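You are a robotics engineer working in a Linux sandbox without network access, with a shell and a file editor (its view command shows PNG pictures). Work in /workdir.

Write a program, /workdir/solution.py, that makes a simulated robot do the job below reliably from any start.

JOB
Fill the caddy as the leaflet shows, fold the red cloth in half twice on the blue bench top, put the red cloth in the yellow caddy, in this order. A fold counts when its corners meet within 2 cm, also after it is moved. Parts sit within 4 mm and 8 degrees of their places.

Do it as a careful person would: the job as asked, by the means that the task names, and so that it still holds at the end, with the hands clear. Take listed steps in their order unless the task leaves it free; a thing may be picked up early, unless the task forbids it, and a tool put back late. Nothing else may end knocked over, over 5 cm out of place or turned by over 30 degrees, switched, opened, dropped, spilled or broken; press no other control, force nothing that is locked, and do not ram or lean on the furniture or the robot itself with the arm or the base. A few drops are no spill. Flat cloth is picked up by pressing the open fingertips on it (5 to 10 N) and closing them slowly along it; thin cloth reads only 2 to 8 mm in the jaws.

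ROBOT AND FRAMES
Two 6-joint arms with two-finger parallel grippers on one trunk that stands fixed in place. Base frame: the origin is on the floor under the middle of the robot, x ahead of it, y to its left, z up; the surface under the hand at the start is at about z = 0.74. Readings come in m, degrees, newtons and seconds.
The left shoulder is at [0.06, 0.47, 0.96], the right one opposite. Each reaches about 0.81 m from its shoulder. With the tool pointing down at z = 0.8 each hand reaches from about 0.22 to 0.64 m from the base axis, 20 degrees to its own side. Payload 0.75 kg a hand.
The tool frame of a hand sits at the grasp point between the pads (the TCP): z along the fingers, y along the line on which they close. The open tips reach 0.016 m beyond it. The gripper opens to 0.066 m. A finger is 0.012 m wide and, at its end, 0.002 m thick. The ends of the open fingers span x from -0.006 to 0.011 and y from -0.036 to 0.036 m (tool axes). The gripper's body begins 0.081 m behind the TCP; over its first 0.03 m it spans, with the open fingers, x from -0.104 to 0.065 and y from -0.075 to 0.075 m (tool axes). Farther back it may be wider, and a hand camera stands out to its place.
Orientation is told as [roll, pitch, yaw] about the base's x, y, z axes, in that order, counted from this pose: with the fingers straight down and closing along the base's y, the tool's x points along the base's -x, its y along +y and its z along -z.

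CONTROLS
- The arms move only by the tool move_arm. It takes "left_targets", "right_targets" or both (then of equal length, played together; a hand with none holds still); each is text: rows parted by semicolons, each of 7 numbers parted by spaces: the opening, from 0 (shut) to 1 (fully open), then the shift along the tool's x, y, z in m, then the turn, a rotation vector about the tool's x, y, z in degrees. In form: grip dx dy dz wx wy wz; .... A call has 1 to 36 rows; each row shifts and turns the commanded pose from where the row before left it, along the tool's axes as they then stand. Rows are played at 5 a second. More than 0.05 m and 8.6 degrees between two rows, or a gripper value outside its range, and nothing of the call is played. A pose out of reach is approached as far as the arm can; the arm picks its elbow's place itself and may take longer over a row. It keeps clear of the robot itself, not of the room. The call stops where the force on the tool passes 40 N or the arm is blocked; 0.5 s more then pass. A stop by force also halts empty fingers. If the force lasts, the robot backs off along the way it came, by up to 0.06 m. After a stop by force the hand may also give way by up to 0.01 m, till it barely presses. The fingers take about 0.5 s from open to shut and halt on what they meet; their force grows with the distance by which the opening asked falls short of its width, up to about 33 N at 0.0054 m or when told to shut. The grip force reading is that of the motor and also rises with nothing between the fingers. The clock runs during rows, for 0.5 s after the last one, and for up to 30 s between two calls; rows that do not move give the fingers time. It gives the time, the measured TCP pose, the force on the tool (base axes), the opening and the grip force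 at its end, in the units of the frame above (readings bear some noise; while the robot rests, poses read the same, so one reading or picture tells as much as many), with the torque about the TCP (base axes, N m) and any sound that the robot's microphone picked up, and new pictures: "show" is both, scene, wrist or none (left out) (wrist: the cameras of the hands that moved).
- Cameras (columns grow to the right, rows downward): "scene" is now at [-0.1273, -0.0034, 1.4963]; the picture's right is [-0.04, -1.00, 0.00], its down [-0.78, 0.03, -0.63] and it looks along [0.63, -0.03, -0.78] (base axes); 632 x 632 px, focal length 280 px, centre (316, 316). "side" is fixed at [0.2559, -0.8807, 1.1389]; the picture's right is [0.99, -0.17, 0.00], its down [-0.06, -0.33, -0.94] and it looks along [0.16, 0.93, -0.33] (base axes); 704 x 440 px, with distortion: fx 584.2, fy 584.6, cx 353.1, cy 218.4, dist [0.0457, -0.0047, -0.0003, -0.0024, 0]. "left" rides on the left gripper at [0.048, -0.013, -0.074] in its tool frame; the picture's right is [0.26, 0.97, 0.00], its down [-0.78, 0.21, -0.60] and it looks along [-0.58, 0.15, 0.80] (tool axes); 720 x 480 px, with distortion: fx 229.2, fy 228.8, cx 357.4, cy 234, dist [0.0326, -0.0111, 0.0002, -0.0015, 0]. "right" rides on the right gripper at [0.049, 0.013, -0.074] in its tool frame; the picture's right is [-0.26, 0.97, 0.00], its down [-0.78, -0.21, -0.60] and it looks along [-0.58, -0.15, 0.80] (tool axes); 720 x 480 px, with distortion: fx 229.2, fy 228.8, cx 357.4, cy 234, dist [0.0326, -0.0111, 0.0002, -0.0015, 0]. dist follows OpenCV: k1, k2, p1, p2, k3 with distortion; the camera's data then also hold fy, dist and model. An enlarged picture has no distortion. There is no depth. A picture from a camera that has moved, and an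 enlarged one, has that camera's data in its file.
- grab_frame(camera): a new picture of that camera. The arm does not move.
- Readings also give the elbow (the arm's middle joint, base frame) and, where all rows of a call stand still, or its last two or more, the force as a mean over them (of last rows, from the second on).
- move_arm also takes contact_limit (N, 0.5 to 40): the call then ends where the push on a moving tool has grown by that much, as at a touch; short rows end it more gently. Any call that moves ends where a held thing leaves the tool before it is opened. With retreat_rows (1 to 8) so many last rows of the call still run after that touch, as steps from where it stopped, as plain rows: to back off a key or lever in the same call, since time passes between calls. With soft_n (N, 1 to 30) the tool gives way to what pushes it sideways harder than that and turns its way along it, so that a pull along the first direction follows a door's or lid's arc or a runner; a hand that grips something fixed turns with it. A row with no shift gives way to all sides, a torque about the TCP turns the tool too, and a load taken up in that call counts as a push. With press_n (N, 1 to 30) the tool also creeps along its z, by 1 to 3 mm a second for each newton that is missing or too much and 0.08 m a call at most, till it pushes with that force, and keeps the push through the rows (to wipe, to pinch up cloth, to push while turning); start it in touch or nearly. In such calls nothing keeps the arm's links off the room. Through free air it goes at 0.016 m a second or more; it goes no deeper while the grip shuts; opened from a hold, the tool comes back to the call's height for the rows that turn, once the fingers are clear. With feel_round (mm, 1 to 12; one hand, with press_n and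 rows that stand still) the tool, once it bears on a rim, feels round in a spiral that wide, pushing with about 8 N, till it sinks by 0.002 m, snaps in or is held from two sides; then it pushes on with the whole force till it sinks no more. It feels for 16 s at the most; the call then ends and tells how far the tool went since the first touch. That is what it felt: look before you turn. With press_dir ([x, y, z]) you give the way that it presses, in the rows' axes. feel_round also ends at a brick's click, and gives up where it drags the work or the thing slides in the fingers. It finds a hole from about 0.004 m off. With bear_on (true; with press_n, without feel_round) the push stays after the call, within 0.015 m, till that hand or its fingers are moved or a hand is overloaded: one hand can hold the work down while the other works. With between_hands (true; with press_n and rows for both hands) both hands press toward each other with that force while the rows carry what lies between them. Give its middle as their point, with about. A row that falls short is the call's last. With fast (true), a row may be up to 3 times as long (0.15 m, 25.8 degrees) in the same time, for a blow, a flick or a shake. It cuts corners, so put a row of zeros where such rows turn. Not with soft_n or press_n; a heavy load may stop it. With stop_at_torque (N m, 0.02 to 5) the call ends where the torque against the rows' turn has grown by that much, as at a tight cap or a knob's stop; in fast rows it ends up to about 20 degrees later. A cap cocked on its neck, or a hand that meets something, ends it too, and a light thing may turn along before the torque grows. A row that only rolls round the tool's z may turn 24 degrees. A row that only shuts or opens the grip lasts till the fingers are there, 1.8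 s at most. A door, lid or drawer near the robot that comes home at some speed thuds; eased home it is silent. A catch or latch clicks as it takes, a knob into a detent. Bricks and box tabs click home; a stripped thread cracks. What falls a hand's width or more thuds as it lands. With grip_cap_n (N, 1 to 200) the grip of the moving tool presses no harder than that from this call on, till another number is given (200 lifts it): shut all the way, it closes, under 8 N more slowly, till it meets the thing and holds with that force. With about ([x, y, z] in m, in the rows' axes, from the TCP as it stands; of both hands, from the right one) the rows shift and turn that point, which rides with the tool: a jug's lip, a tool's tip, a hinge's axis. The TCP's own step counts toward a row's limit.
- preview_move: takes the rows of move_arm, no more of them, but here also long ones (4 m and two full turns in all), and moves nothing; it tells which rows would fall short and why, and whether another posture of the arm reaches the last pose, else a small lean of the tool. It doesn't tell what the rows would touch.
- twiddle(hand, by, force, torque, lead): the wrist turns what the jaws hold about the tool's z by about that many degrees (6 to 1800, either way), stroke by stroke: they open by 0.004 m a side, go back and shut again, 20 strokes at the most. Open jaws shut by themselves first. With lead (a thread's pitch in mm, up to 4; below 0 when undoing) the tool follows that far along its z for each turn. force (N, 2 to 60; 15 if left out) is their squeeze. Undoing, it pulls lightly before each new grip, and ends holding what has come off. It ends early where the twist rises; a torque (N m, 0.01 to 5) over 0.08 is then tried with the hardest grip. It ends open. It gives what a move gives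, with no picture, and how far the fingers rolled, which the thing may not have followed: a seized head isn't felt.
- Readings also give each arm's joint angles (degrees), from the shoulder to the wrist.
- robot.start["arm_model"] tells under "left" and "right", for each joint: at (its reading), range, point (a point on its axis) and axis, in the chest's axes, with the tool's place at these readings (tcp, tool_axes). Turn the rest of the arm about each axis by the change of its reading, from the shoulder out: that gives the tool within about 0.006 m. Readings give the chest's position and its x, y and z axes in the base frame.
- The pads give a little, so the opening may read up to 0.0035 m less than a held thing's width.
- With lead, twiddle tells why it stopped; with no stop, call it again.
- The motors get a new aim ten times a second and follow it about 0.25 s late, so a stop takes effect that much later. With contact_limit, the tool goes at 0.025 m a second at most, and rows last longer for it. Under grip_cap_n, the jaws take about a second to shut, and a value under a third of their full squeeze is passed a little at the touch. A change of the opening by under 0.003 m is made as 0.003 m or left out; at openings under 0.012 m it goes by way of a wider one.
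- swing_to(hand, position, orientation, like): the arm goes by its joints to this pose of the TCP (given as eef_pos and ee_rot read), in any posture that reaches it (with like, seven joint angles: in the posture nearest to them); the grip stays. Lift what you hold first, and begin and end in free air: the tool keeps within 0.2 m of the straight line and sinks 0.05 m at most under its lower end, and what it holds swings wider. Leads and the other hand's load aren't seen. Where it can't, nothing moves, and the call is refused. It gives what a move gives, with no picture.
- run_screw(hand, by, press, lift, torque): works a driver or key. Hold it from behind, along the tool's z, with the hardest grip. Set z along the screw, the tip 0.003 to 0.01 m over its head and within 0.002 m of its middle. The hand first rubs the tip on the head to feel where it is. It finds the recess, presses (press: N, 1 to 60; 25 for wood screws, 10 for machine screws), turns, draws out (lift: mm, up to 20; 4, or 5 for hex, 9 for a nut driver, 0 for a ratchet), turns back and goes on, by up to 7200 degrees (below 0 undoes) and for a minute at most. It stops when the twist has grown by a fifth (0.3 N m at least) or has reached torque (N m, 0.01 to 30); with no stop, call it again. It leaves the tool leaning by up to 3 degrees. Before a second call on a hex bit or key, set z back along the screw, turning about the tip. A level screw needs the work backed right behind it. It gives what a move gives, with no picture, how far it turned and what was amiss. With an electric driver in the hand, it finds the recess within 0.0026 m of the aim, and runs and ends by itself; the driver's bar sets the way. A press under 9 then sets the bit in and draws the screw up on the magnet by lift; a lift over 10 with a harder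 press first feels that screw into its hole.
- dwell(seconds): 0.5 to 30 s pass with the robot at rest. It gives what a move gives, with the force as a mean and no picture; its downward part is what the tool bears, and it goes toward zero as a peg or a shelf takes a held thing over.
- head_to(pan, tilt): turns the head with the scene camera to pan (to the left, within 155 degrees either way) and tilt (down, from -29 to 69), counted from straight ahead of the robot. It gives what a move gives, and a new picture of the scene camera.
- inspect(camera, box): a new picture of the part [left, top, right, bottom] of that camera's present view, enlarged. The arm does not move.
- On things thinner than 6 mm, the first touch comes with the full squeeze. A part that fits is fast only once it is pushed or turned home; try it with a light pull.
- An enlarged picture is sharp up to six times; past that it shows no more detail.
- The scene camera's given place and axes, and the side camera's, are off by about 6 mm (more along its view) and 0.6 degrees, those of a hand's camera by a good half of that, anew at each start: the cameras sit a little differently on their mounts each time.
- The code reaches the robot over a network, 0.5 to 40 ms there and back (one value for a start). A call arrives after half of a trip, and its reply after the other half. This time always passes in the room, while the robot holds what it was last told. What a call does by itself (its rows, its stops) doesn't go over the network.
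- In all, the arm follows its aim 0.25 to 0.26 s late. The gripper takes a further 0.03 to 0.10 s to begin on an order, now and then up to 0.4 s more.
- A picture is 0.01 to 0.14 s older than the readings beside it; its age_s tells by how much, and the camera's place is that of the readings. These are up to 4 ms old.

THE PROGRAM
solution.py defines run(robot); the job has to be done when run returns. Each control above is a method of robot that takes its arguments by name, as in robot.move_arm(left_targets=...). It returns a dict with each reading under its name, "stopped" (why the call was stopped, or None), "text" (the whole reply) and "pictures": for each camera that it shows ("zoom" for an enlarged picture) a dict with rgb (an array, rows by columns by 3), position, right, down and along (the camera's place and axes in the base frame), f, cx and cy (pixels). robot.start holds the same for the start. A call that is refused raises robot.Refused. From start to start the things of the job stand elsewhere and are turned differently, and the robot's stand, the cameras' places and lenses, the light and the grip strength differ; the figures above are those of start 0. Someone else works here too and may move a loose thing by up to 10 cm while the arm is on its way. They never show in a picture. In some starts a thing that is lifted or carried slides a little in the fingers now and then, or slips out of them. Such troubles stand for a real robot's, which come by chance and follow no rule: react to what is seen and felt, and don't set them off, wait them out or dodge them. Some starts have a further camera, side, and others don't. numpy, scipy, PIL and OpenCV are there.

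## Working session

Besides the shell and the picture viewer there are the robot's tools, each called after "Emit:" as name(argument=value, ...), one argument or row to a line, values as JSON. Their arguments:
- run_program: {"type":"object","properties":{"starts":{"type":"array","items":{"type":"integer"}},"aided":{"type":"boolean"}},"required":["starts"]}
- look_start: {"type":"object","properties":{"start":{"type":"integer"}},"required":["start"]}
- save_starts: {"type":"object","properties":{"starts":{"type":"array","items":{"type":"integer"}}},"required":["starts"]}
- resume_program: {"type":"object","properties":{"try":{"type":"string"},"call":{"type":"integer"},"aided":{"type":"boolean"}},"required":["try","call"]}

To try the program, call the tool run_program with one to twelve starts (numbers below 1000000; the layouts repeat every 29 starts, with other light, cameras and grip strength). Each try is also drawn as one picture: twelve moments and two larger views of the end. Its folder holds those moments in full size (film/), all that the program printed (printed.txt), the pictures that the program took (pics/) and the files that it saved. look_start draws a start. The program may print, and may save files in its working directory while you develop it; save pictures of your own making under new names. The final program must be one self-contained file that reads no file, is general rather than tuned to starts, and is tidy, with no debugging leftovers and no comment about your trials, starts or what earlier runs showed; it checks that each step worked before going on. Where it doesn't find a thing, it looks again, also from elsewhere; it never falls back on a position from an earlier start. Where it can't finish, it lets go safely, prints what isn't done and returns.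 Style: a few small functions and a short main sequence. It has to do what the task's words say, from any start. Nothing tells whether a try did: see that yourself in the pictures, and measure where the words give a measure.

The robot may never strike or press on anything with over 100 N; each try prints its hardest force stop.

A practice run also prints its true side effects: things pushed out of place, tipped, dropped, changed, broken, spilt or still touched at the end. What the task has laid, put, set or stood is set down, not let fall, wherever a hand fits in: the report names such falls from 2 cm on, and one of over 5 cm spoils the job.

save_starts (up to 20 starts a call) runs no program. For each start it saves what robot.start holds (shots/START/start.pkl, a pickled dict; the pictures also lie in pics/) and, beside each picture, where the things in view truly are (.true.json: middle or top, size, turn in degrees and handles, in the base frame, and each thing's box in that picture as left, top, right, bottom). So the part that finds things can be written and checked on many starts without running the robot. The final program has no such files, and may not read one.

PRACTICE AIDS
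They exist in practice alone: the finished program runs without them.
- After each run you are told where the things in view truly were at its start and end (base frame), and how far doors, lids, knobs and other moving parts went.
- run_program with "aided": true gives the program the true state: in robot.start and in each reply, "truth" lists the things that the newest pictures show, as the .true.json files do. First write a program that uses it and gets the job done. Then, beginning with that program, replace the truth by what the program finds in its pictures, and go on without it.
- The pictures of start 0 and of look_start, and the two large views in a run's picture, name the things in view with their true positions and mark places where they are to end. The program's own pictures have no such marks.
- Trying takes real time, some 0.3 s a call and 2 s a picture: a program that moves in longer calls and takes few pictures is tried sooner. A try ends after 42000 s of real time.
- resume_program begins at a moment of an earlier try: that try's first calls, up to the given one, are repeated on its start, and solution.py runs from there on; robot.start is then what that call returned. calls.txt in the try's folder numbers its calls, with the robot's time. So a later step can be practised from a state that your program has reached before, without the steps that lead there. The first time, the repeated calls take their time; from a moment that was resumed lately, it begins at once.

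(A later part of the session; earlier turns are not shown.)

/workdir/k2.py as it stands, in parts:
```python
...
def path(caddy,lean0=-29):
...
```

```bash
cd /workdir && ls runs/147_start306 runs/147_start306/film && ls runs/147_start306/pics | grep png | tail -70 | tr '\n' ' '; grep -n "blocked" runs/147_start306/calls.txt | cut -c1-300
```

```text
runs/147_start306:
calls.txt
film
film.png
pics
printed.txt
solution.py

runs/147_start306/film:
00_0s.png
01_49s.png
02_93s.png
03_184s.png
04_286s.png
05_352s.png
06_445s.png
07_499s.png
08_558s.png
09_640s.png
10_694s.png
11_756s.png
418_zoom.png 425_zoom.png 436_scene.png 437_zoom.png 438_scene.png 439_zoom.png 442_left.png 450_scene.png 451_zoom.png 455_zoom.png 461_zoom.png 468_zoom.png 472_zoom.png 474_zoom.png 476_zoom.png 478_zoom.png 480_zoom.png 485_scene.png 486_zoom.png 487_scene.png 488_zoom.png 489_zoom.png 492_right.png 504_scene.png 505_zoom.png 508_right.png 519_scene.png 520_zoom.png 523_left.png 524_zoom.png 526_zoom.png 528_zoom.png 530_zoom.png 532_scene.png 533_zoom.png 536_left.png 544_scene.png 545_zoom.png 546_scene.png 547_zoom.png 564_scene.png 565_zoom.png 568_left.png 581_scene.png 582_zoom.png 585_left.png 593_scene.png 594_zoom.png 598_zoom.png 605_scene.png 606_zoom.png 612_scene.png 613_zoom.png 616_scene.png 617_zoom.png 620_right.png 632_scene.png 633_zoom.png 636_right.png 645_scene.png 646_zoom.png 647_zoom.png 648_zoom.png 649_zoom.png 650_zoom.png 651_zoom.png 652_zoom.png 653_zoom.png 654_scene.png 655_zoom.png 
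```

```bash
cd /workdir && cat src/f_fold.py
```

```text
# ---------------------------------------------------------------- handling the cloth

EX, EY = np.eye(3)[:2]
CREASE = 0.023                      # how much cloth stands above the fingertips in a pinch
CLEARANCE = 0.0105                  # between the bench's edge and fingertips that grip what hangs over it


def box_round(points, margin):
    return list(itertools.product(*zip(np.min(points, 0) - margin, np.max(points, 0) + margin)))


def see_cloth(cell):
    """The cloth in an enlarged scene picture, with the arms aside."""
    cell.clear()
    view = cell.scene(box_round(Cloth(cell.turn_head(20)).outline, 0.04))
    cloth_truth(cell,'see',Cloth(view)) #DEV
    return Cloth(view)


def hover(arm, pose, cloth):
    """Go over a pose on the cloth, and measure the hand's place on the cloth's outline."""
    arm.swing(arm.eased(shifted(pose, UP * 0.13)))
    arm.jaws(1)
    view = arm.look()
    eye, information, met = cloth.fit(view)
    print('sight',arm.side,met.sum(),len(met),(gap(arm.eye(),eye)*U).round(1),cloth.shows(view)) #DEV
    if met.sum() >= 25 and norm(gap(view.pose, eye)[:3]) < 0.03:
        arm.doubt[[12, 13], [12, 13]] += 0.003 ** 2
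        arm.learn_eye(eye, information)
    elif not cloth.shows(view):
        raise Trouble("the cloth isn't where it was")


def align(arm, pose, cloth, point, *ways):
    """Look closely at the cloth's sides that lie these ways from a point on it, with the hand turned as in
    the pose, and correct the arm's place by them."""
    rims = np.array([cloth.rim(point, way) for way in ways])
    over = arm.eased(frame(pose[:3, :3], rims.mean(0) + UP * 0.06) @ frame(origin=(-0.035, 0, 0)) @ inv(TIP))
    arm.swing(arm.eased(shifted(over, UP * 0.07)))
    arm.jaws(0)
    arm.move(over)
    seen = Cloth(arm.look(box_round(rims, np.array([0.04, 0.04, 0]))))
    shift = sum(rim - seen.rim(rim - way * 0.022, way) for rim, way in zip(rims, ways))
    print('align',mm(shift)) #DEV
    if norm(shift) > 0.02:
        raise Trouble("the cloth isn't where it was")
    arm.errors = arm.errors + np.r_[np.zeros(12), shift, 0]
    arm.jaws(1)


def rise(arm):
    """Take the push off the bench and go up."""
    arm.cell.play({arm: [(shifted(arm.aim, UP * lift), arm.grip) for lift in (0.02, 0.04)]})
    arm.move(arm.eased(shifted(arm.hand(), UP * 0.1)))


def slide(arm, cloth, start, *goals):
    """Press the open fingertips on the cloth and slide it along the bench."""
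    hover(arm, start, cloth)
    arm.press(start, 4)
    arm.move(*goals, step=0.015, press_n=7)
    say(arm,'slid',goals[-1]) #DEV
    rise(arm)


def clench(cell, arms):
    """Shut the fingers on cloth; where they halt with a weak grip, shut them anew."""
    cell.play({arm: [(arm.aim, 0)] for arm in arms}, grip_cap_n=200)
    for slack in (0.03, 0.05, 0.015, 0.08):
        weak = [arm for arm in arms if arm.reading("gripper_force") < 14]
        if weak:
            print('FIRM',[(a.reading('finger_gap'),a.reading('gripper_force')) for a in weak]) #DEV
            cell.play({arm: [(arm.aim, arm.reading("finger_gap") / 0.066 + slack), (arm.aim, 0)] for arm in weak})


def slip_out(arm, way):
    """Let go of cloth that lies on the lower finger: that one stays, then slides out along a way."""
    across = arm.hand()[:3, 1] * np.sign(arm.hand()[2, 1])
    arm.cell.play({arm: [(shifted(arm.aim, across * 0.033 * x), x) for x in (0.2, 0.3, 0.4)]})
    hand = arm.hand()
    arm.move(*(arm.eased(shifted(hand, way * out + UP * up)) for out, up in ((0.035, 0.004), (0.055, 0.03), (0.06, 0.12))),
             step=0.015)


# ---------------------------------------------------------------- the first fold

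def pinch_pose(arm, point, yaw, most):
    """The pose for a pinch that leans no more than the arm needs; None if that is more than `most` degrees."""
    poses = (tip_pose(point, yaw, tilt) for tilt in rad(np.arange(6, most, 2)))
    return next((pose for pose in poses if arm.stretch(pose) < 0.572), None)


def right_limit(cell):
    """The y to which the cloth is brought for the right hand, which has to stay clear of the filled caddy."""
    tall = max(seat(cell.caddy, part)[1, 3] for part in PARTS)
    return max(0.0, caddy_corners(cell.caddy)[:, 1].max() + 0.04, tall + 0.13)


def fold_place(cell, cloth):
    """Where the middle of the cloth is to lie, so that both hands reach it."""
    return np.array([np.clip(cloth.middle[0] - 0.02, 0.395, 0.41), right_limit(cell) + cloth.width / 2, BENCH + 0.001])


def draw_near(cell, cloth):
    """Slide the flat cloth by its right edge to where the right hand reaches it."""
    start = cloth.rim(cloth.middle, -cloth.leftward) + cloth.leftward * 0.03 - UP * 0.001
    goal = fold_place(cell, cloth) - EY * (cloth.width / 2 - 0.03)
    slide(cell.left, cloth, tip_pose(start, heading(-cloth.leftward)), tip_pose(goal, -np.pi / 2))


def middle_poses(cell, cloth, most):
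    """For each hand, its pose for a pinch at its end of the cloth's middle line; None if out of reach."""
    poses = {}
    for arm, near, far, side, inset in ((cell.left, 0, 3, 1, 0.0125), (cell.right, 1, 2, -1, 0.01)):
        outward, farward = cloth.leftward * side, unit(cloth.corners[far] - cloth.corners[near])
        point = cloth.corners[[near, far]].mean(0) - outward * 0.036
        point = (cloth.rim(point, farward) + cloth.rim(point, -farward)) / 2
        poses[arm] = pinch_pose(arm, cloth.rim(point, outward) - outward * inset - UP * 0.001, heading(-outward), most)
    return poses


def nip(cell, poses):
    """Press the open fingertips on the cloth and close them slowly along it."""
    light = {}
    for arm, pose in poses.items():
        arm.jaws(0.85, grip_cap_n=200)
        light[arm] = arm.press(pose, 8)
    A=ab(cell,poses) #DEV
    cell.play({arm: [(shifted(arm.aim, -UP * 0.0002 * (i % 2)), x) for i, x in enumerate(np.linspace(0.785, 0.18, 10))]
               for arm in poses})
    cell.play({arm: [(light[arm], 0.18), (shifted(light[arm], UP * 0.0005), 0.18)] for arm in poses})
    clench(cell, poses)
    pinch_note(cell,poses,A) #DEV


def pinched_evenly(cell, cloth, depth):
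    """Whether both hands hold cloth, and have drawn the near corners in by about a finger's travel."""
    view = cell.scene(box_round(cloth.outline, 0.04))
    drawn = [(cloth.corner(near, view) - cloth.corners[3 - near]) @ cloth.ahead + depth for near in (0, 1)]
    print('drawn',mm(drawn)) #DEV
    return drawn[0] > 0.015 and max(drawn) < 0.034 and min(arm.reading("finger_gap") for arm in cell.arms) >= 0.0017


def unpinch(cell):
    """Open the fingers along the cloth, and go up."""
    cell.play({arm: [(shifted(arm.loaded(arm.aim, -UP * 6), UP * 0.0002 * (i % 2)), x)
                     for i, x in enumerate(np.linspace(0, 1, 12))] for arm in cell.arms})
    for arm in cell.arms:
        rise(arm)


def smoothed(cell, depth):
    """The cloth as it lies once a ridge, if there is one, has been drawn out by the far half."""
    cloth = see_cloth(cell)
    for _ in range(3):
        ridges = depth - cloth.sides
        print('ridges',mm(ridges)) #DEV
        if ridges.max() < 0.011:
            break
        side = np.clip((ridges[0] - ridges[1]) / ridges.max() * 2, -1, 1)
        point = cloth.middle + cloth.ahead * 0.075 + cloth.leftward * 0.13 * side
        arm, way = min(cell.arms, key=lambda arm: norm(point - arm.shoulder)), cloth.ahead * (ridges.max() + 0.012)
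        goal = arm.eased(tip_pose(point + way, heading(way)))
        slide(arm, cloth, shifted(goal, -way), goal)
        cloth = see_cloth(cell)
    return cloth


def lay_in_half(cell, cloth, poses):
    """Lift the cloth by its middle line, so that it hangs in two halves, and draw it over the bench toward the robot."""
    left, right = ((pose @ TIP)[:3, 3] for pose in poses.values())
    start = frame(turn(UP * heading(np.cross(left - right, UP))), (left + right) / 2)
    half = cloth.depth / 2
    hang, goal = half - CREASE, frame(origin=(0.335, *fold_place(cell, cloth)[1:]))
    rolls = {cell.left: rad(30), cell.right: rad(45)}

    def go(*stops):
        cell.move({arm: [arm.eased(line @ nudge([x, 0, z, 0, -rolls[arm] * roll, 0]) @ inv(start) @ poses[arm])
                         for line, x, z, roll in stops] for arm in poses}, step=0.02)

    for height in (0.02, half / 2, half + 0.02):
        go((start, 0, height, 0))
    for x, roll in ((0.085, 0), (0.145, 0.55), (0.2, 1)):
        go((goal, x, half + 0.02, roll))
    lnote(cell,'hang') #DEV
    go(*((goal, x, hang * height, roll) for x, height, roll in
         ((0.2, 1.08, 1), (0.165, 0.94, 1), (0.125, 0.82, 0.8), (0.088, 0.63, 0.65), (0.054, 0.41, 0.5),
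          (0.024, 0.2, 0.4), (0, 0.063, 0.33))))
    lnote(cell,'down') #DEV
    cell.play({arm: [(arm.aim, 0.25), (arm.aim, 0.45)] for arm in poses})
    go((goal, -0.04, 0.012, 0.33), (goal, -0.045, 0.04, 0.33), (goal, -0.04, 0.13, 0.33))


def first_fold(cell, depth):
    """Fold the far half of the cloth, which is that deep, on the near half."""
    most = 23
    for _ in range(8):
        cloth = smoothed(cell, depth)
        poses = middle_poses(cell, cloth, most)
        if any(pose is None for pose in poses.values()):
            draw_near(cell, cloth)
            most += 10
            continue
        for arm, pose in poses.items():
            hover(arm, pose, cloth)
        cell.cloth=cloth #DEV
        nip(cell, poses)
        if pinched_evenly(cell, cloth, depth):
            return lay_in_half(cell, cloth, poses)
        unpinch(cell)
    raise Trouble("the fingers don't get hold of the cloth's middle")


# ---------------------------------------------------------------- gripping the cloth at the bench's edge

# Where and how the left hand grips: its x on the bench's edge and its yaw and roll; how far the cloth hangs over; the
# left and right corner of its open side, and how far ahead of that side the grip is; from where the lower finger comes in;
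# the least thickness of all the layers.
EdgeGrip = collections.namedtuple("EdgeGrip", "x yaw roll overhang corners inset outward least")
END_GRIP = EdgeGrip(0.39, 0, rad(-38), 0.034, (3, 2), -0.06, (0, 0.033, 0), 0.0018)
CORNER_GRIP = EdgeGrip(0.375, rad(45), rad(-57), 0.038, (0, 1), 0.028, (-0.052, 0.019, 0), 0.003)


class Brink:
    """The bench's left edge, over which the folded cloth is slid so that a finger gets under it."""

    def __init__(self, cell, grip):
        """Measure the cloth while it lies flat; find the edge, and feel for it with the hand turned as it will grip."""
        self.cell, self.arm, self.grip, cloth = cell, cell.left, grip, see_cloth(cell)
        self.axes = tip_pose(np.zeros(3), grip.yaw, 0, grip.roll)[:3, :3]
        left, right = map(cloth.corner, grip.corners)
        self.length = norm(left - right)
        self.offset = inv(self.anchor(cloth)) @ on_bench(left, heading(left - right) - np.pi / 2)
        xs, start = np.arange(grip.x - 0.06, grip.x + 0.1, 0.004), cloth.outline[:, 1].max()
        ys = find_brink(cell.scene(), xs, np.arange(start - 0.06, 1.1, 0.001)) + np.arange(-0.03, 0.03, 0.001)
        self.y = find_brink(cell.scene([(xs[0], ys[0], BENCH), (xs[-1], ys[-1], BENCH)]), xs, ys)
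        print('brink',round(self.y,4)) #DEV
        self.errors = self.feel()

    def anchor(self, cloth):
        """What hangs over droops, so the cloth's place is measured at its right corner."""
        return cloth.side_frame(self.grip.corners[1], self.length - 0.05)

    def feel(self):
        """Touch the bench's top and its side with shut fingers. Gives the arm's errors there."""
        arm, x = self.arm, self.grip.x
        top, side = (frame(self.axes, point - way * (np.abs(way @ self.axes[:, :2]) @ [0.006, 0.002])) @ inv(TIP)
                     for way, point in ((-UP, (x, self.y - 0.025, BENCH)), (-EY, (x, self.y, BENCH - 0.012))))
        arm.swing(arm.eased(shifted(top, UP * 0.1)))
        arm.jaws(0)
        arm.doubt[[13, 14], [13, 14]] += 0.005 ** 2
        self.cell.play({arm: [(arm.press(top, 4), 0)]})
        arm.move(shifted(top, UP * 0.02), shifted(side, EY * 0.021 + UP * 0.032), step=0.02)
        try:
            arm.move(shifted(side, EY * 0.021), step=0.01)
        except Trouble:
            arm.errors[13] -= 0.012     # the fingers have come down on the top
            raise
        self.cell.play({arm: [(shifted(arm.press(side, 2, -EY), EY * 0.012), 0)]})
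        say(arm,'off',shifted(side,EY*.012)) #DEV
        arm.move(arm.eased(shifted(side, EY * 0.012 + UP * 0.12)), step=0.02)
        arm.jaws(1)
        return arm.errors

    def slide_out(self):
        """Slide the cloth till its left side hangs over. Gives the cloth and a frame at its left corner."""
        goal = on_bench((self.grip.x - self.grip.inset, self.y + self.grip.overhang))
        for slack in np.linspace(1, 1.8, 5):
            cloth = see_cloth(self.cell)
            corner = self.anchor(cloth) @ self.offset
            print('edge',(gap(goal,corner)*U).round(1)[[0,1,5]],round(self.length,3)); inF(self.cell,'edge',corner) #DEV
            miss = gap(corner, goal)[[0, 1, 5]]
            if np.all(np.abs(miss) / (0.02, 0.004, rad(4)) < slack):
                return cloth, corner
            lead = self.grip.overhang + 0.03 if miss[1] > 0 else self.length - 0.04     # pushed cloth would buckle
            touch = tip_pose((apply(inv(corner), cloth.middle)[0], -lead, 0.003), -np.pi / 2)
            slide(self.arm, cloth, corner @ touch, shifted(goal @ touch, EY * 0.0025 * np.sign(miss[1])))
        raise Trouble("the cloth doesn't slide to the bench's edge")

    def tab(self, corner):
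        """How much of the overhanging cloth comes between the fingers."""
        return apply(corner, EX * self.grip.inset)[1] - self.y - CLEARANCE

    def take(self, cloth, corner):
        """Grip all the overhanging layers from above and below. The lower finger rises as the jaws close,
        and keeps off the bench while it could catch under its top."""
        arm, inset, outward = self.arm, self.grip.inset, corner[:3, :3] @ self.grip.outward
        shut = corner @ frame(self.axes, (inset, -self.tab(corner), 0)) @ inv(TIP)

        def opened(back, height, opening):
            lower = outward * back + UP * height + EY * np.interp(height, (-0.028, -0.02), (0.0045, 0))
            return shifted(shut, lower + shut[:3, 1] * np.sign(shut[2, 1]) * opening / 2)

        arm.errors, under = self.errors, 0.015 - 0.066 * abs(shut[2, 1])
        align(arm, shut, cloth, apply(corner, (inset, -self.grip.overhang - 0.025, 0.002)), -corner[:3, 0] * np.sign(inset))
        arm.move(arm.eased(opened(1, 0.03, 0.066)), arm.eased(opened(1, under, 0.066)), step=0.02)
        try:
            arm.move(opened(0, under, 0.066), step=0.015)
            arm.settle(opened(0, under, 0.066), 0.002, 2)
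            say(arm,'under',opened(0, under, 0.066)) #DEV
            stages = np.linspace((under, 0.066), (0.002, 0.016), 9)[1:]
            self.cell.play({arm: list(zip(arm.aims([opened(0, *stage) for stage in stages]), stages[:, 1] / 0.066))})
            clench(self.cell, [arm])
            say(arm,'shut',opened(0,.002,.016)); inF(self.cell,'shut',corner,1); intool(arm) #DEV
            if arm.reading("finger_gap") < self.grip.least:
                raise Trouble("the fingers haven't got all the layers of the cloth")
        except Trouble:
            arm.grip = 1
            arm.move(opened(0, under, 0.066), *(arm.eased(opened(1, height, 0.066)) for height in (under, 0.03)), step=0.015)
            raise


# ---------------------------------------------------------------- the second fold

def second_fold(cell, brink):
    """Take the left end of the once folded cloth by its faces and lay it over on the right end."""
    arm, inset, length, (cloth, strip) = cell.left, brink.grip.inset, brink.length, brink.slide_out()
    radius = length / 2 - brink.tab(strip)

    def over(across, height, roll, drift=np.zeros(3)):
        point = (inset, -length / 2 - across * radius, height * radius)
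        return arm.eased(shifted(strip @ tip_pose(point, 0, 0, rad(roll)), drift))

    def moved():
        return cloth.corner(1, cell.scene(box_round(cloth.corners[1:2], 0.05))) - cloth.corner(1)

    align(arm, over(1, 0, 45), cloth, apply(strip, (-0.035, 0.035 - length, 0.002)), strip[:3, 0], -strip[:3, 1])
    landing = arm.errors
    arm.move(shifted(arm.hand(), UP * 0.07))
    brink.take(cloth, strip)
    drawn_in = moved().clip(-0.004, 0.004)      # by the closing fingers
    offset = drawn_in * [-1, 2, 0] + [0.003, brink.y + 0.006 - arm.tip()[1], 0]
    ascent = [over(-0.97, 0.08, -38), over(-0.88, 0.22, -38), over(-0.6, 0.42, -20), over(-0.3, 0.48, 5), over(0, 0.48, 30)]
    arm.move(*ascent, step=0.02)
    print('apex',arm.reading("finger_gap")) #DEV
    if arm.reading("finger_gap") < brink.grip.least:
        arm.move(*ascent[::-1], step=0.02)
        slip_out(arm, EY)
        raise Trouble("a layer of the cloth has slipped out of the fingers")
    print('switch',(gap(arm.hand(),arm.hand(None,landing))*U).round(1)) #DEV
    arm.errors = landing
    arm.move(over(0.3, 0.44, 45), over(0.55, 0.38, 45), over(0.75, 0.3, 45), step=0.02)
    drift = moved()
    print('offset',mm(offset)) #DEV
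    for across, height in ((0.88, 0.22), (0.96, 0.16), (1, 0.09), (1, 0.09)):
        print('drift',mm(drawn_in),mm(drift+offset),round(length,3)); across<.9 and inF(cell,'mid',strip) #DEV
        arm.move(over(across, height, 45, drift + offset), step=0.015)
        drift += strip[:3, 1] * (strip[:3, 1] @ (moved() - drift))     # the lower half may be pulled along
    arm.settle(over(1, 0.09, 45, drift + offset), 0.002, 2)
    print('drift',mm(drawn_in),mm(drift+offset),round(length,3)); say(arm,'laid',over(1, 0.09, 45, drift + offset)); inF(cell,'laid',strip,1) #DEV
    slip_out(arm, -strip[:3, 1])
    arm.park(); inF(cell,'fold2',strip,1) #DEV


# ---------------------------------------------------------------- putting the cloth in the caddy

def turn_cloth(cell):
    """Turn the twice folded cloth round on the spot, so that its open corner becomes the near left one."""
    cloth = see_cloth(cell)
    middle = cloth.middle + UP * 0.003
    slide(cell.left, cloth, tip_pose(middle, heading(cloth.leftward)),
          *(tip_pose((0.42, *middle[1:]), yaw) for yaw in (0, -np.pi / 2)))


def lay_in(cell, brink, errors):
    """Lift the folded cloth by its open corner, let it hang, and lay it out in the bay, where the arm has these errors."""
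    arm, (cloth, packet) = cell.left, brink.slide_out()
    size = np.array([cloth.depth, -brink.length, 0])
    brink.take(cloth, packet)
    held = inv(packet) @ arm.hand() @ TIP
    way, length = unit((size - held[:3, 3]) * [1, 1, 0]), norm((size - held[:3, 3])[:2]) - 0.008

    def over(corner, onward, height, lean=-29):
        axes = turn(np.cross(way, UP) * rad(lean)) @ held[:3, :3]
        return arm.eased(corner @ frame(axes, held[:3, 3] * [1, 1, 0] + (way * onward + UP * height) * length) @ inv(TIP))

    arm.move(*(over(packet, *stop) for stop in ((0, 0.05, 0), (0.085, 0.25, -5), (0.25, 0.55, -13), (0.47, 0.8, -20),
                                                 (0.68, 0.97, -26), (0.76, 1.2))), step=0.02)
    cloth_truth(cell,'hang',pic=True); intool(arm) #DEV
    overview(cell)
    arm.errors = errors
    place = cell.caddy @ frame(origin=BAY + (0.009, -0.006, 0) - size / 2)
    if V.get('bench'): place=on_bench((.45,.12))@frame(origin=-size/2) #DEV
    arm.move(shifted(over(packet, 0.76, 1.55), -EY * 0.1), over(place, 0.3, 1.55), over(place, 0.8, 1.45),
             over(place, 0.82, 1.1))
    cloth_truth(cell,'over',pic=True,F=place) #DEV
    arm.move(*(over(place, onward, height) for onward, height in
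               ((0.8, 0.98), (0.72, 0.9), (0.55, 0.72), (0.33, 0.5), (0.13, 0.27), (0, 0.07))), step=0.015)
    say(arm,'laid',over(place,0,.07)); cloth_truth(cell,'laid',pic=True,F=place) #DEV
    slip_out(arm, -place[:3, :3] @ way)
    arm.park(); cloth_truth(cell,'in',pic=True,F=place) #DEV
```

View /workdir/runs/147_start306/film.png

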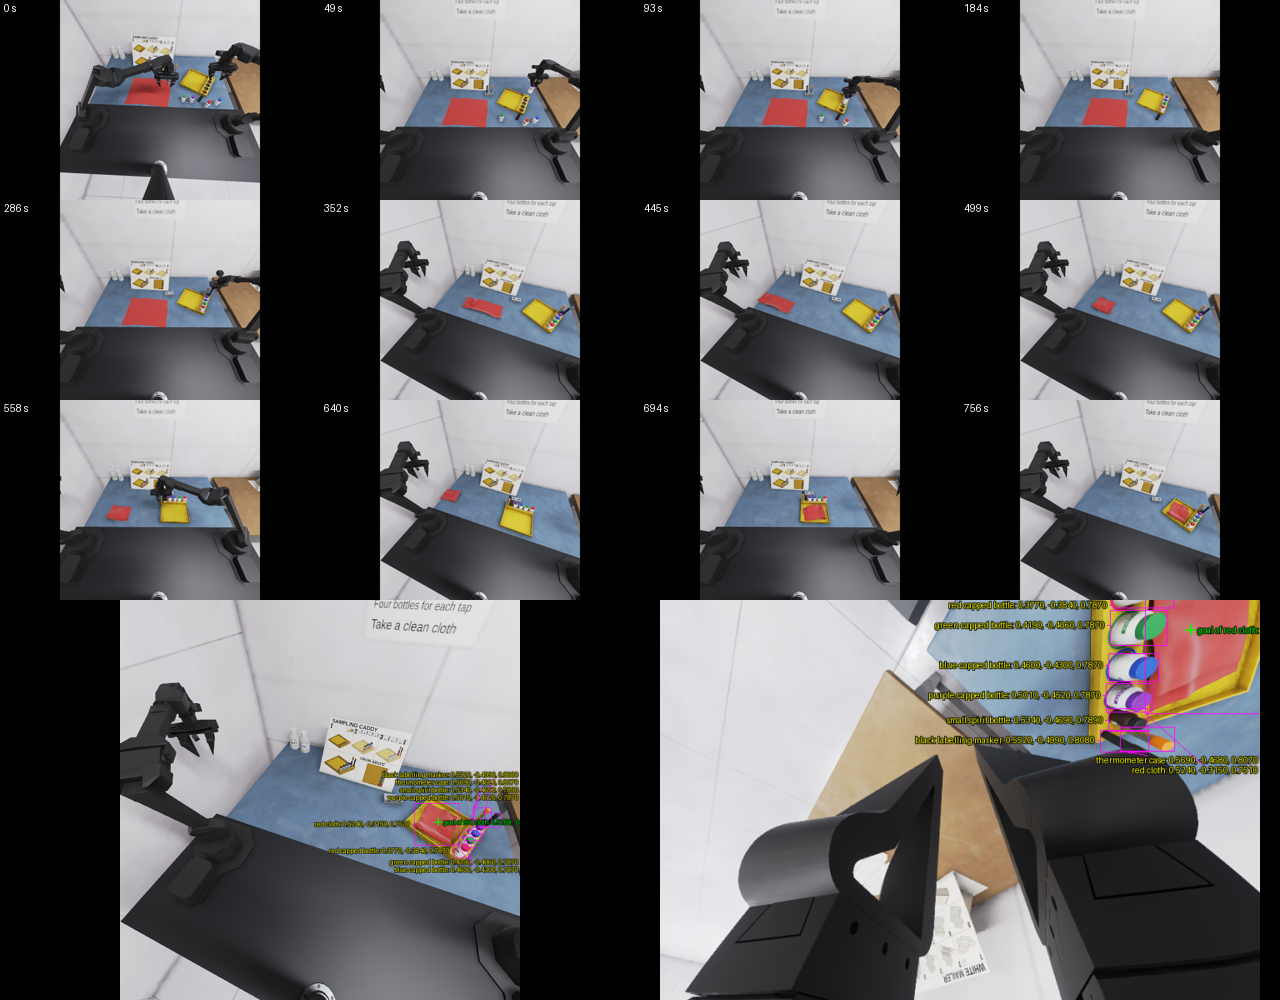

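```bash
cd /workdir && cat > mont.py <<'E'
# mont.py RUNDIR from to [cols] : montage of the zoom pictures
import sys,glob,cv2,numpy as np,os
d,a,b=sys.argv[1],int(sys.argv[2]),int(sys.argv[3]); cols=int(sys.argv[4]) if len(sys.argv)>4 else 4
fs=[f for f in sorted(glob.glob(f'runs/{d}/pics/*.png')) if a<=int(os.path.basename(f).split('_')[0])<=b and 'scene' not in f]
W=1600//cols; ims=[]
for f in fs:
    im=cv2.imread(f); s=W/max(im.shape[:2]); im=cv2.resize(im,None,fx=s,fy=s,interpolation=cv2.INTER_AREA)
    o=np.zeros((W,W,3),np.uint8); o[:im.shape[0],:im.shape[1]]=im[:W,:W]; cv2.putText(o,os.path.basename(f)[:-4],(4,18),0,.6,(0,255,0),2); ims.append(o)
while len(ims)%cols: ims.append(np.zeros((W,W,3),np.uint8))
cv2.imwrite(sys.argv[5] if len(sys.argv)>5 else 'mont.png',np.vstack([np.hstack(ims[i:i+cols]) for i in range(0,len(ims),cols)]))
E
for s in 306 312 314; do grep -n "head_to" runs/147_start$s/calls.txt | head -30 | cut -c1-80 | grep -v "pan.: 0\|pan=0" | head -3;  ls runs/147_start$s/pics | grep "left.png" | tr '\n' ' '; echo; done; sed -n 300,305p runs/147_start306/calls.txt | cut -c1-200
```

```text
3:3 5.9 s head_to
284:284 303.6 s head_to
286:286 304.7 s head_to
000_left.png 008_left.png 326_left.png 383_left.png 399_left.png 442_left.png 523_left.png 536_left.png 568_left.png 585_left.png 
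3:3 5.3 s head_to
371:371 384.7 s head_to
373:373 385.8 s head_to
000_left.png 008_left.png 417_left.png 483_left.png 563_left.png 576_left.png 609_left.png 
3:3 5.8 s head_to
363:363 380.2 s head_to
365:365 381.3 s head_to
000_left.png 008_left.png 408_left.png 440_left.png 453_left.png 465_left.png 477_left.png 507_left.png 538_left.png 551_left.png 563_left.png 575_left.png 631_left.png 
300 320.6 s move_arm
301 321.9 s move_arm
302 325.3 s move_arm
303 326.5 s move_arm
304 328.0 s move_arm
305 328.9 s move_arm
```

```bash
cd /workdir && python3 mont.py 147_start306 318 383 4 m1.png; python3 mont.py 147_start312 410 483 4 m2.png; python3 mont.py 147_start314 400 538 5 m3.png; python3 -c "
import cv2,numpy as np
cv2.imwrite('m1.png',np.vstack([cv2.imread('m1.png'),cv2.imread('m2.png')]))"
```

```text
(no output)
```

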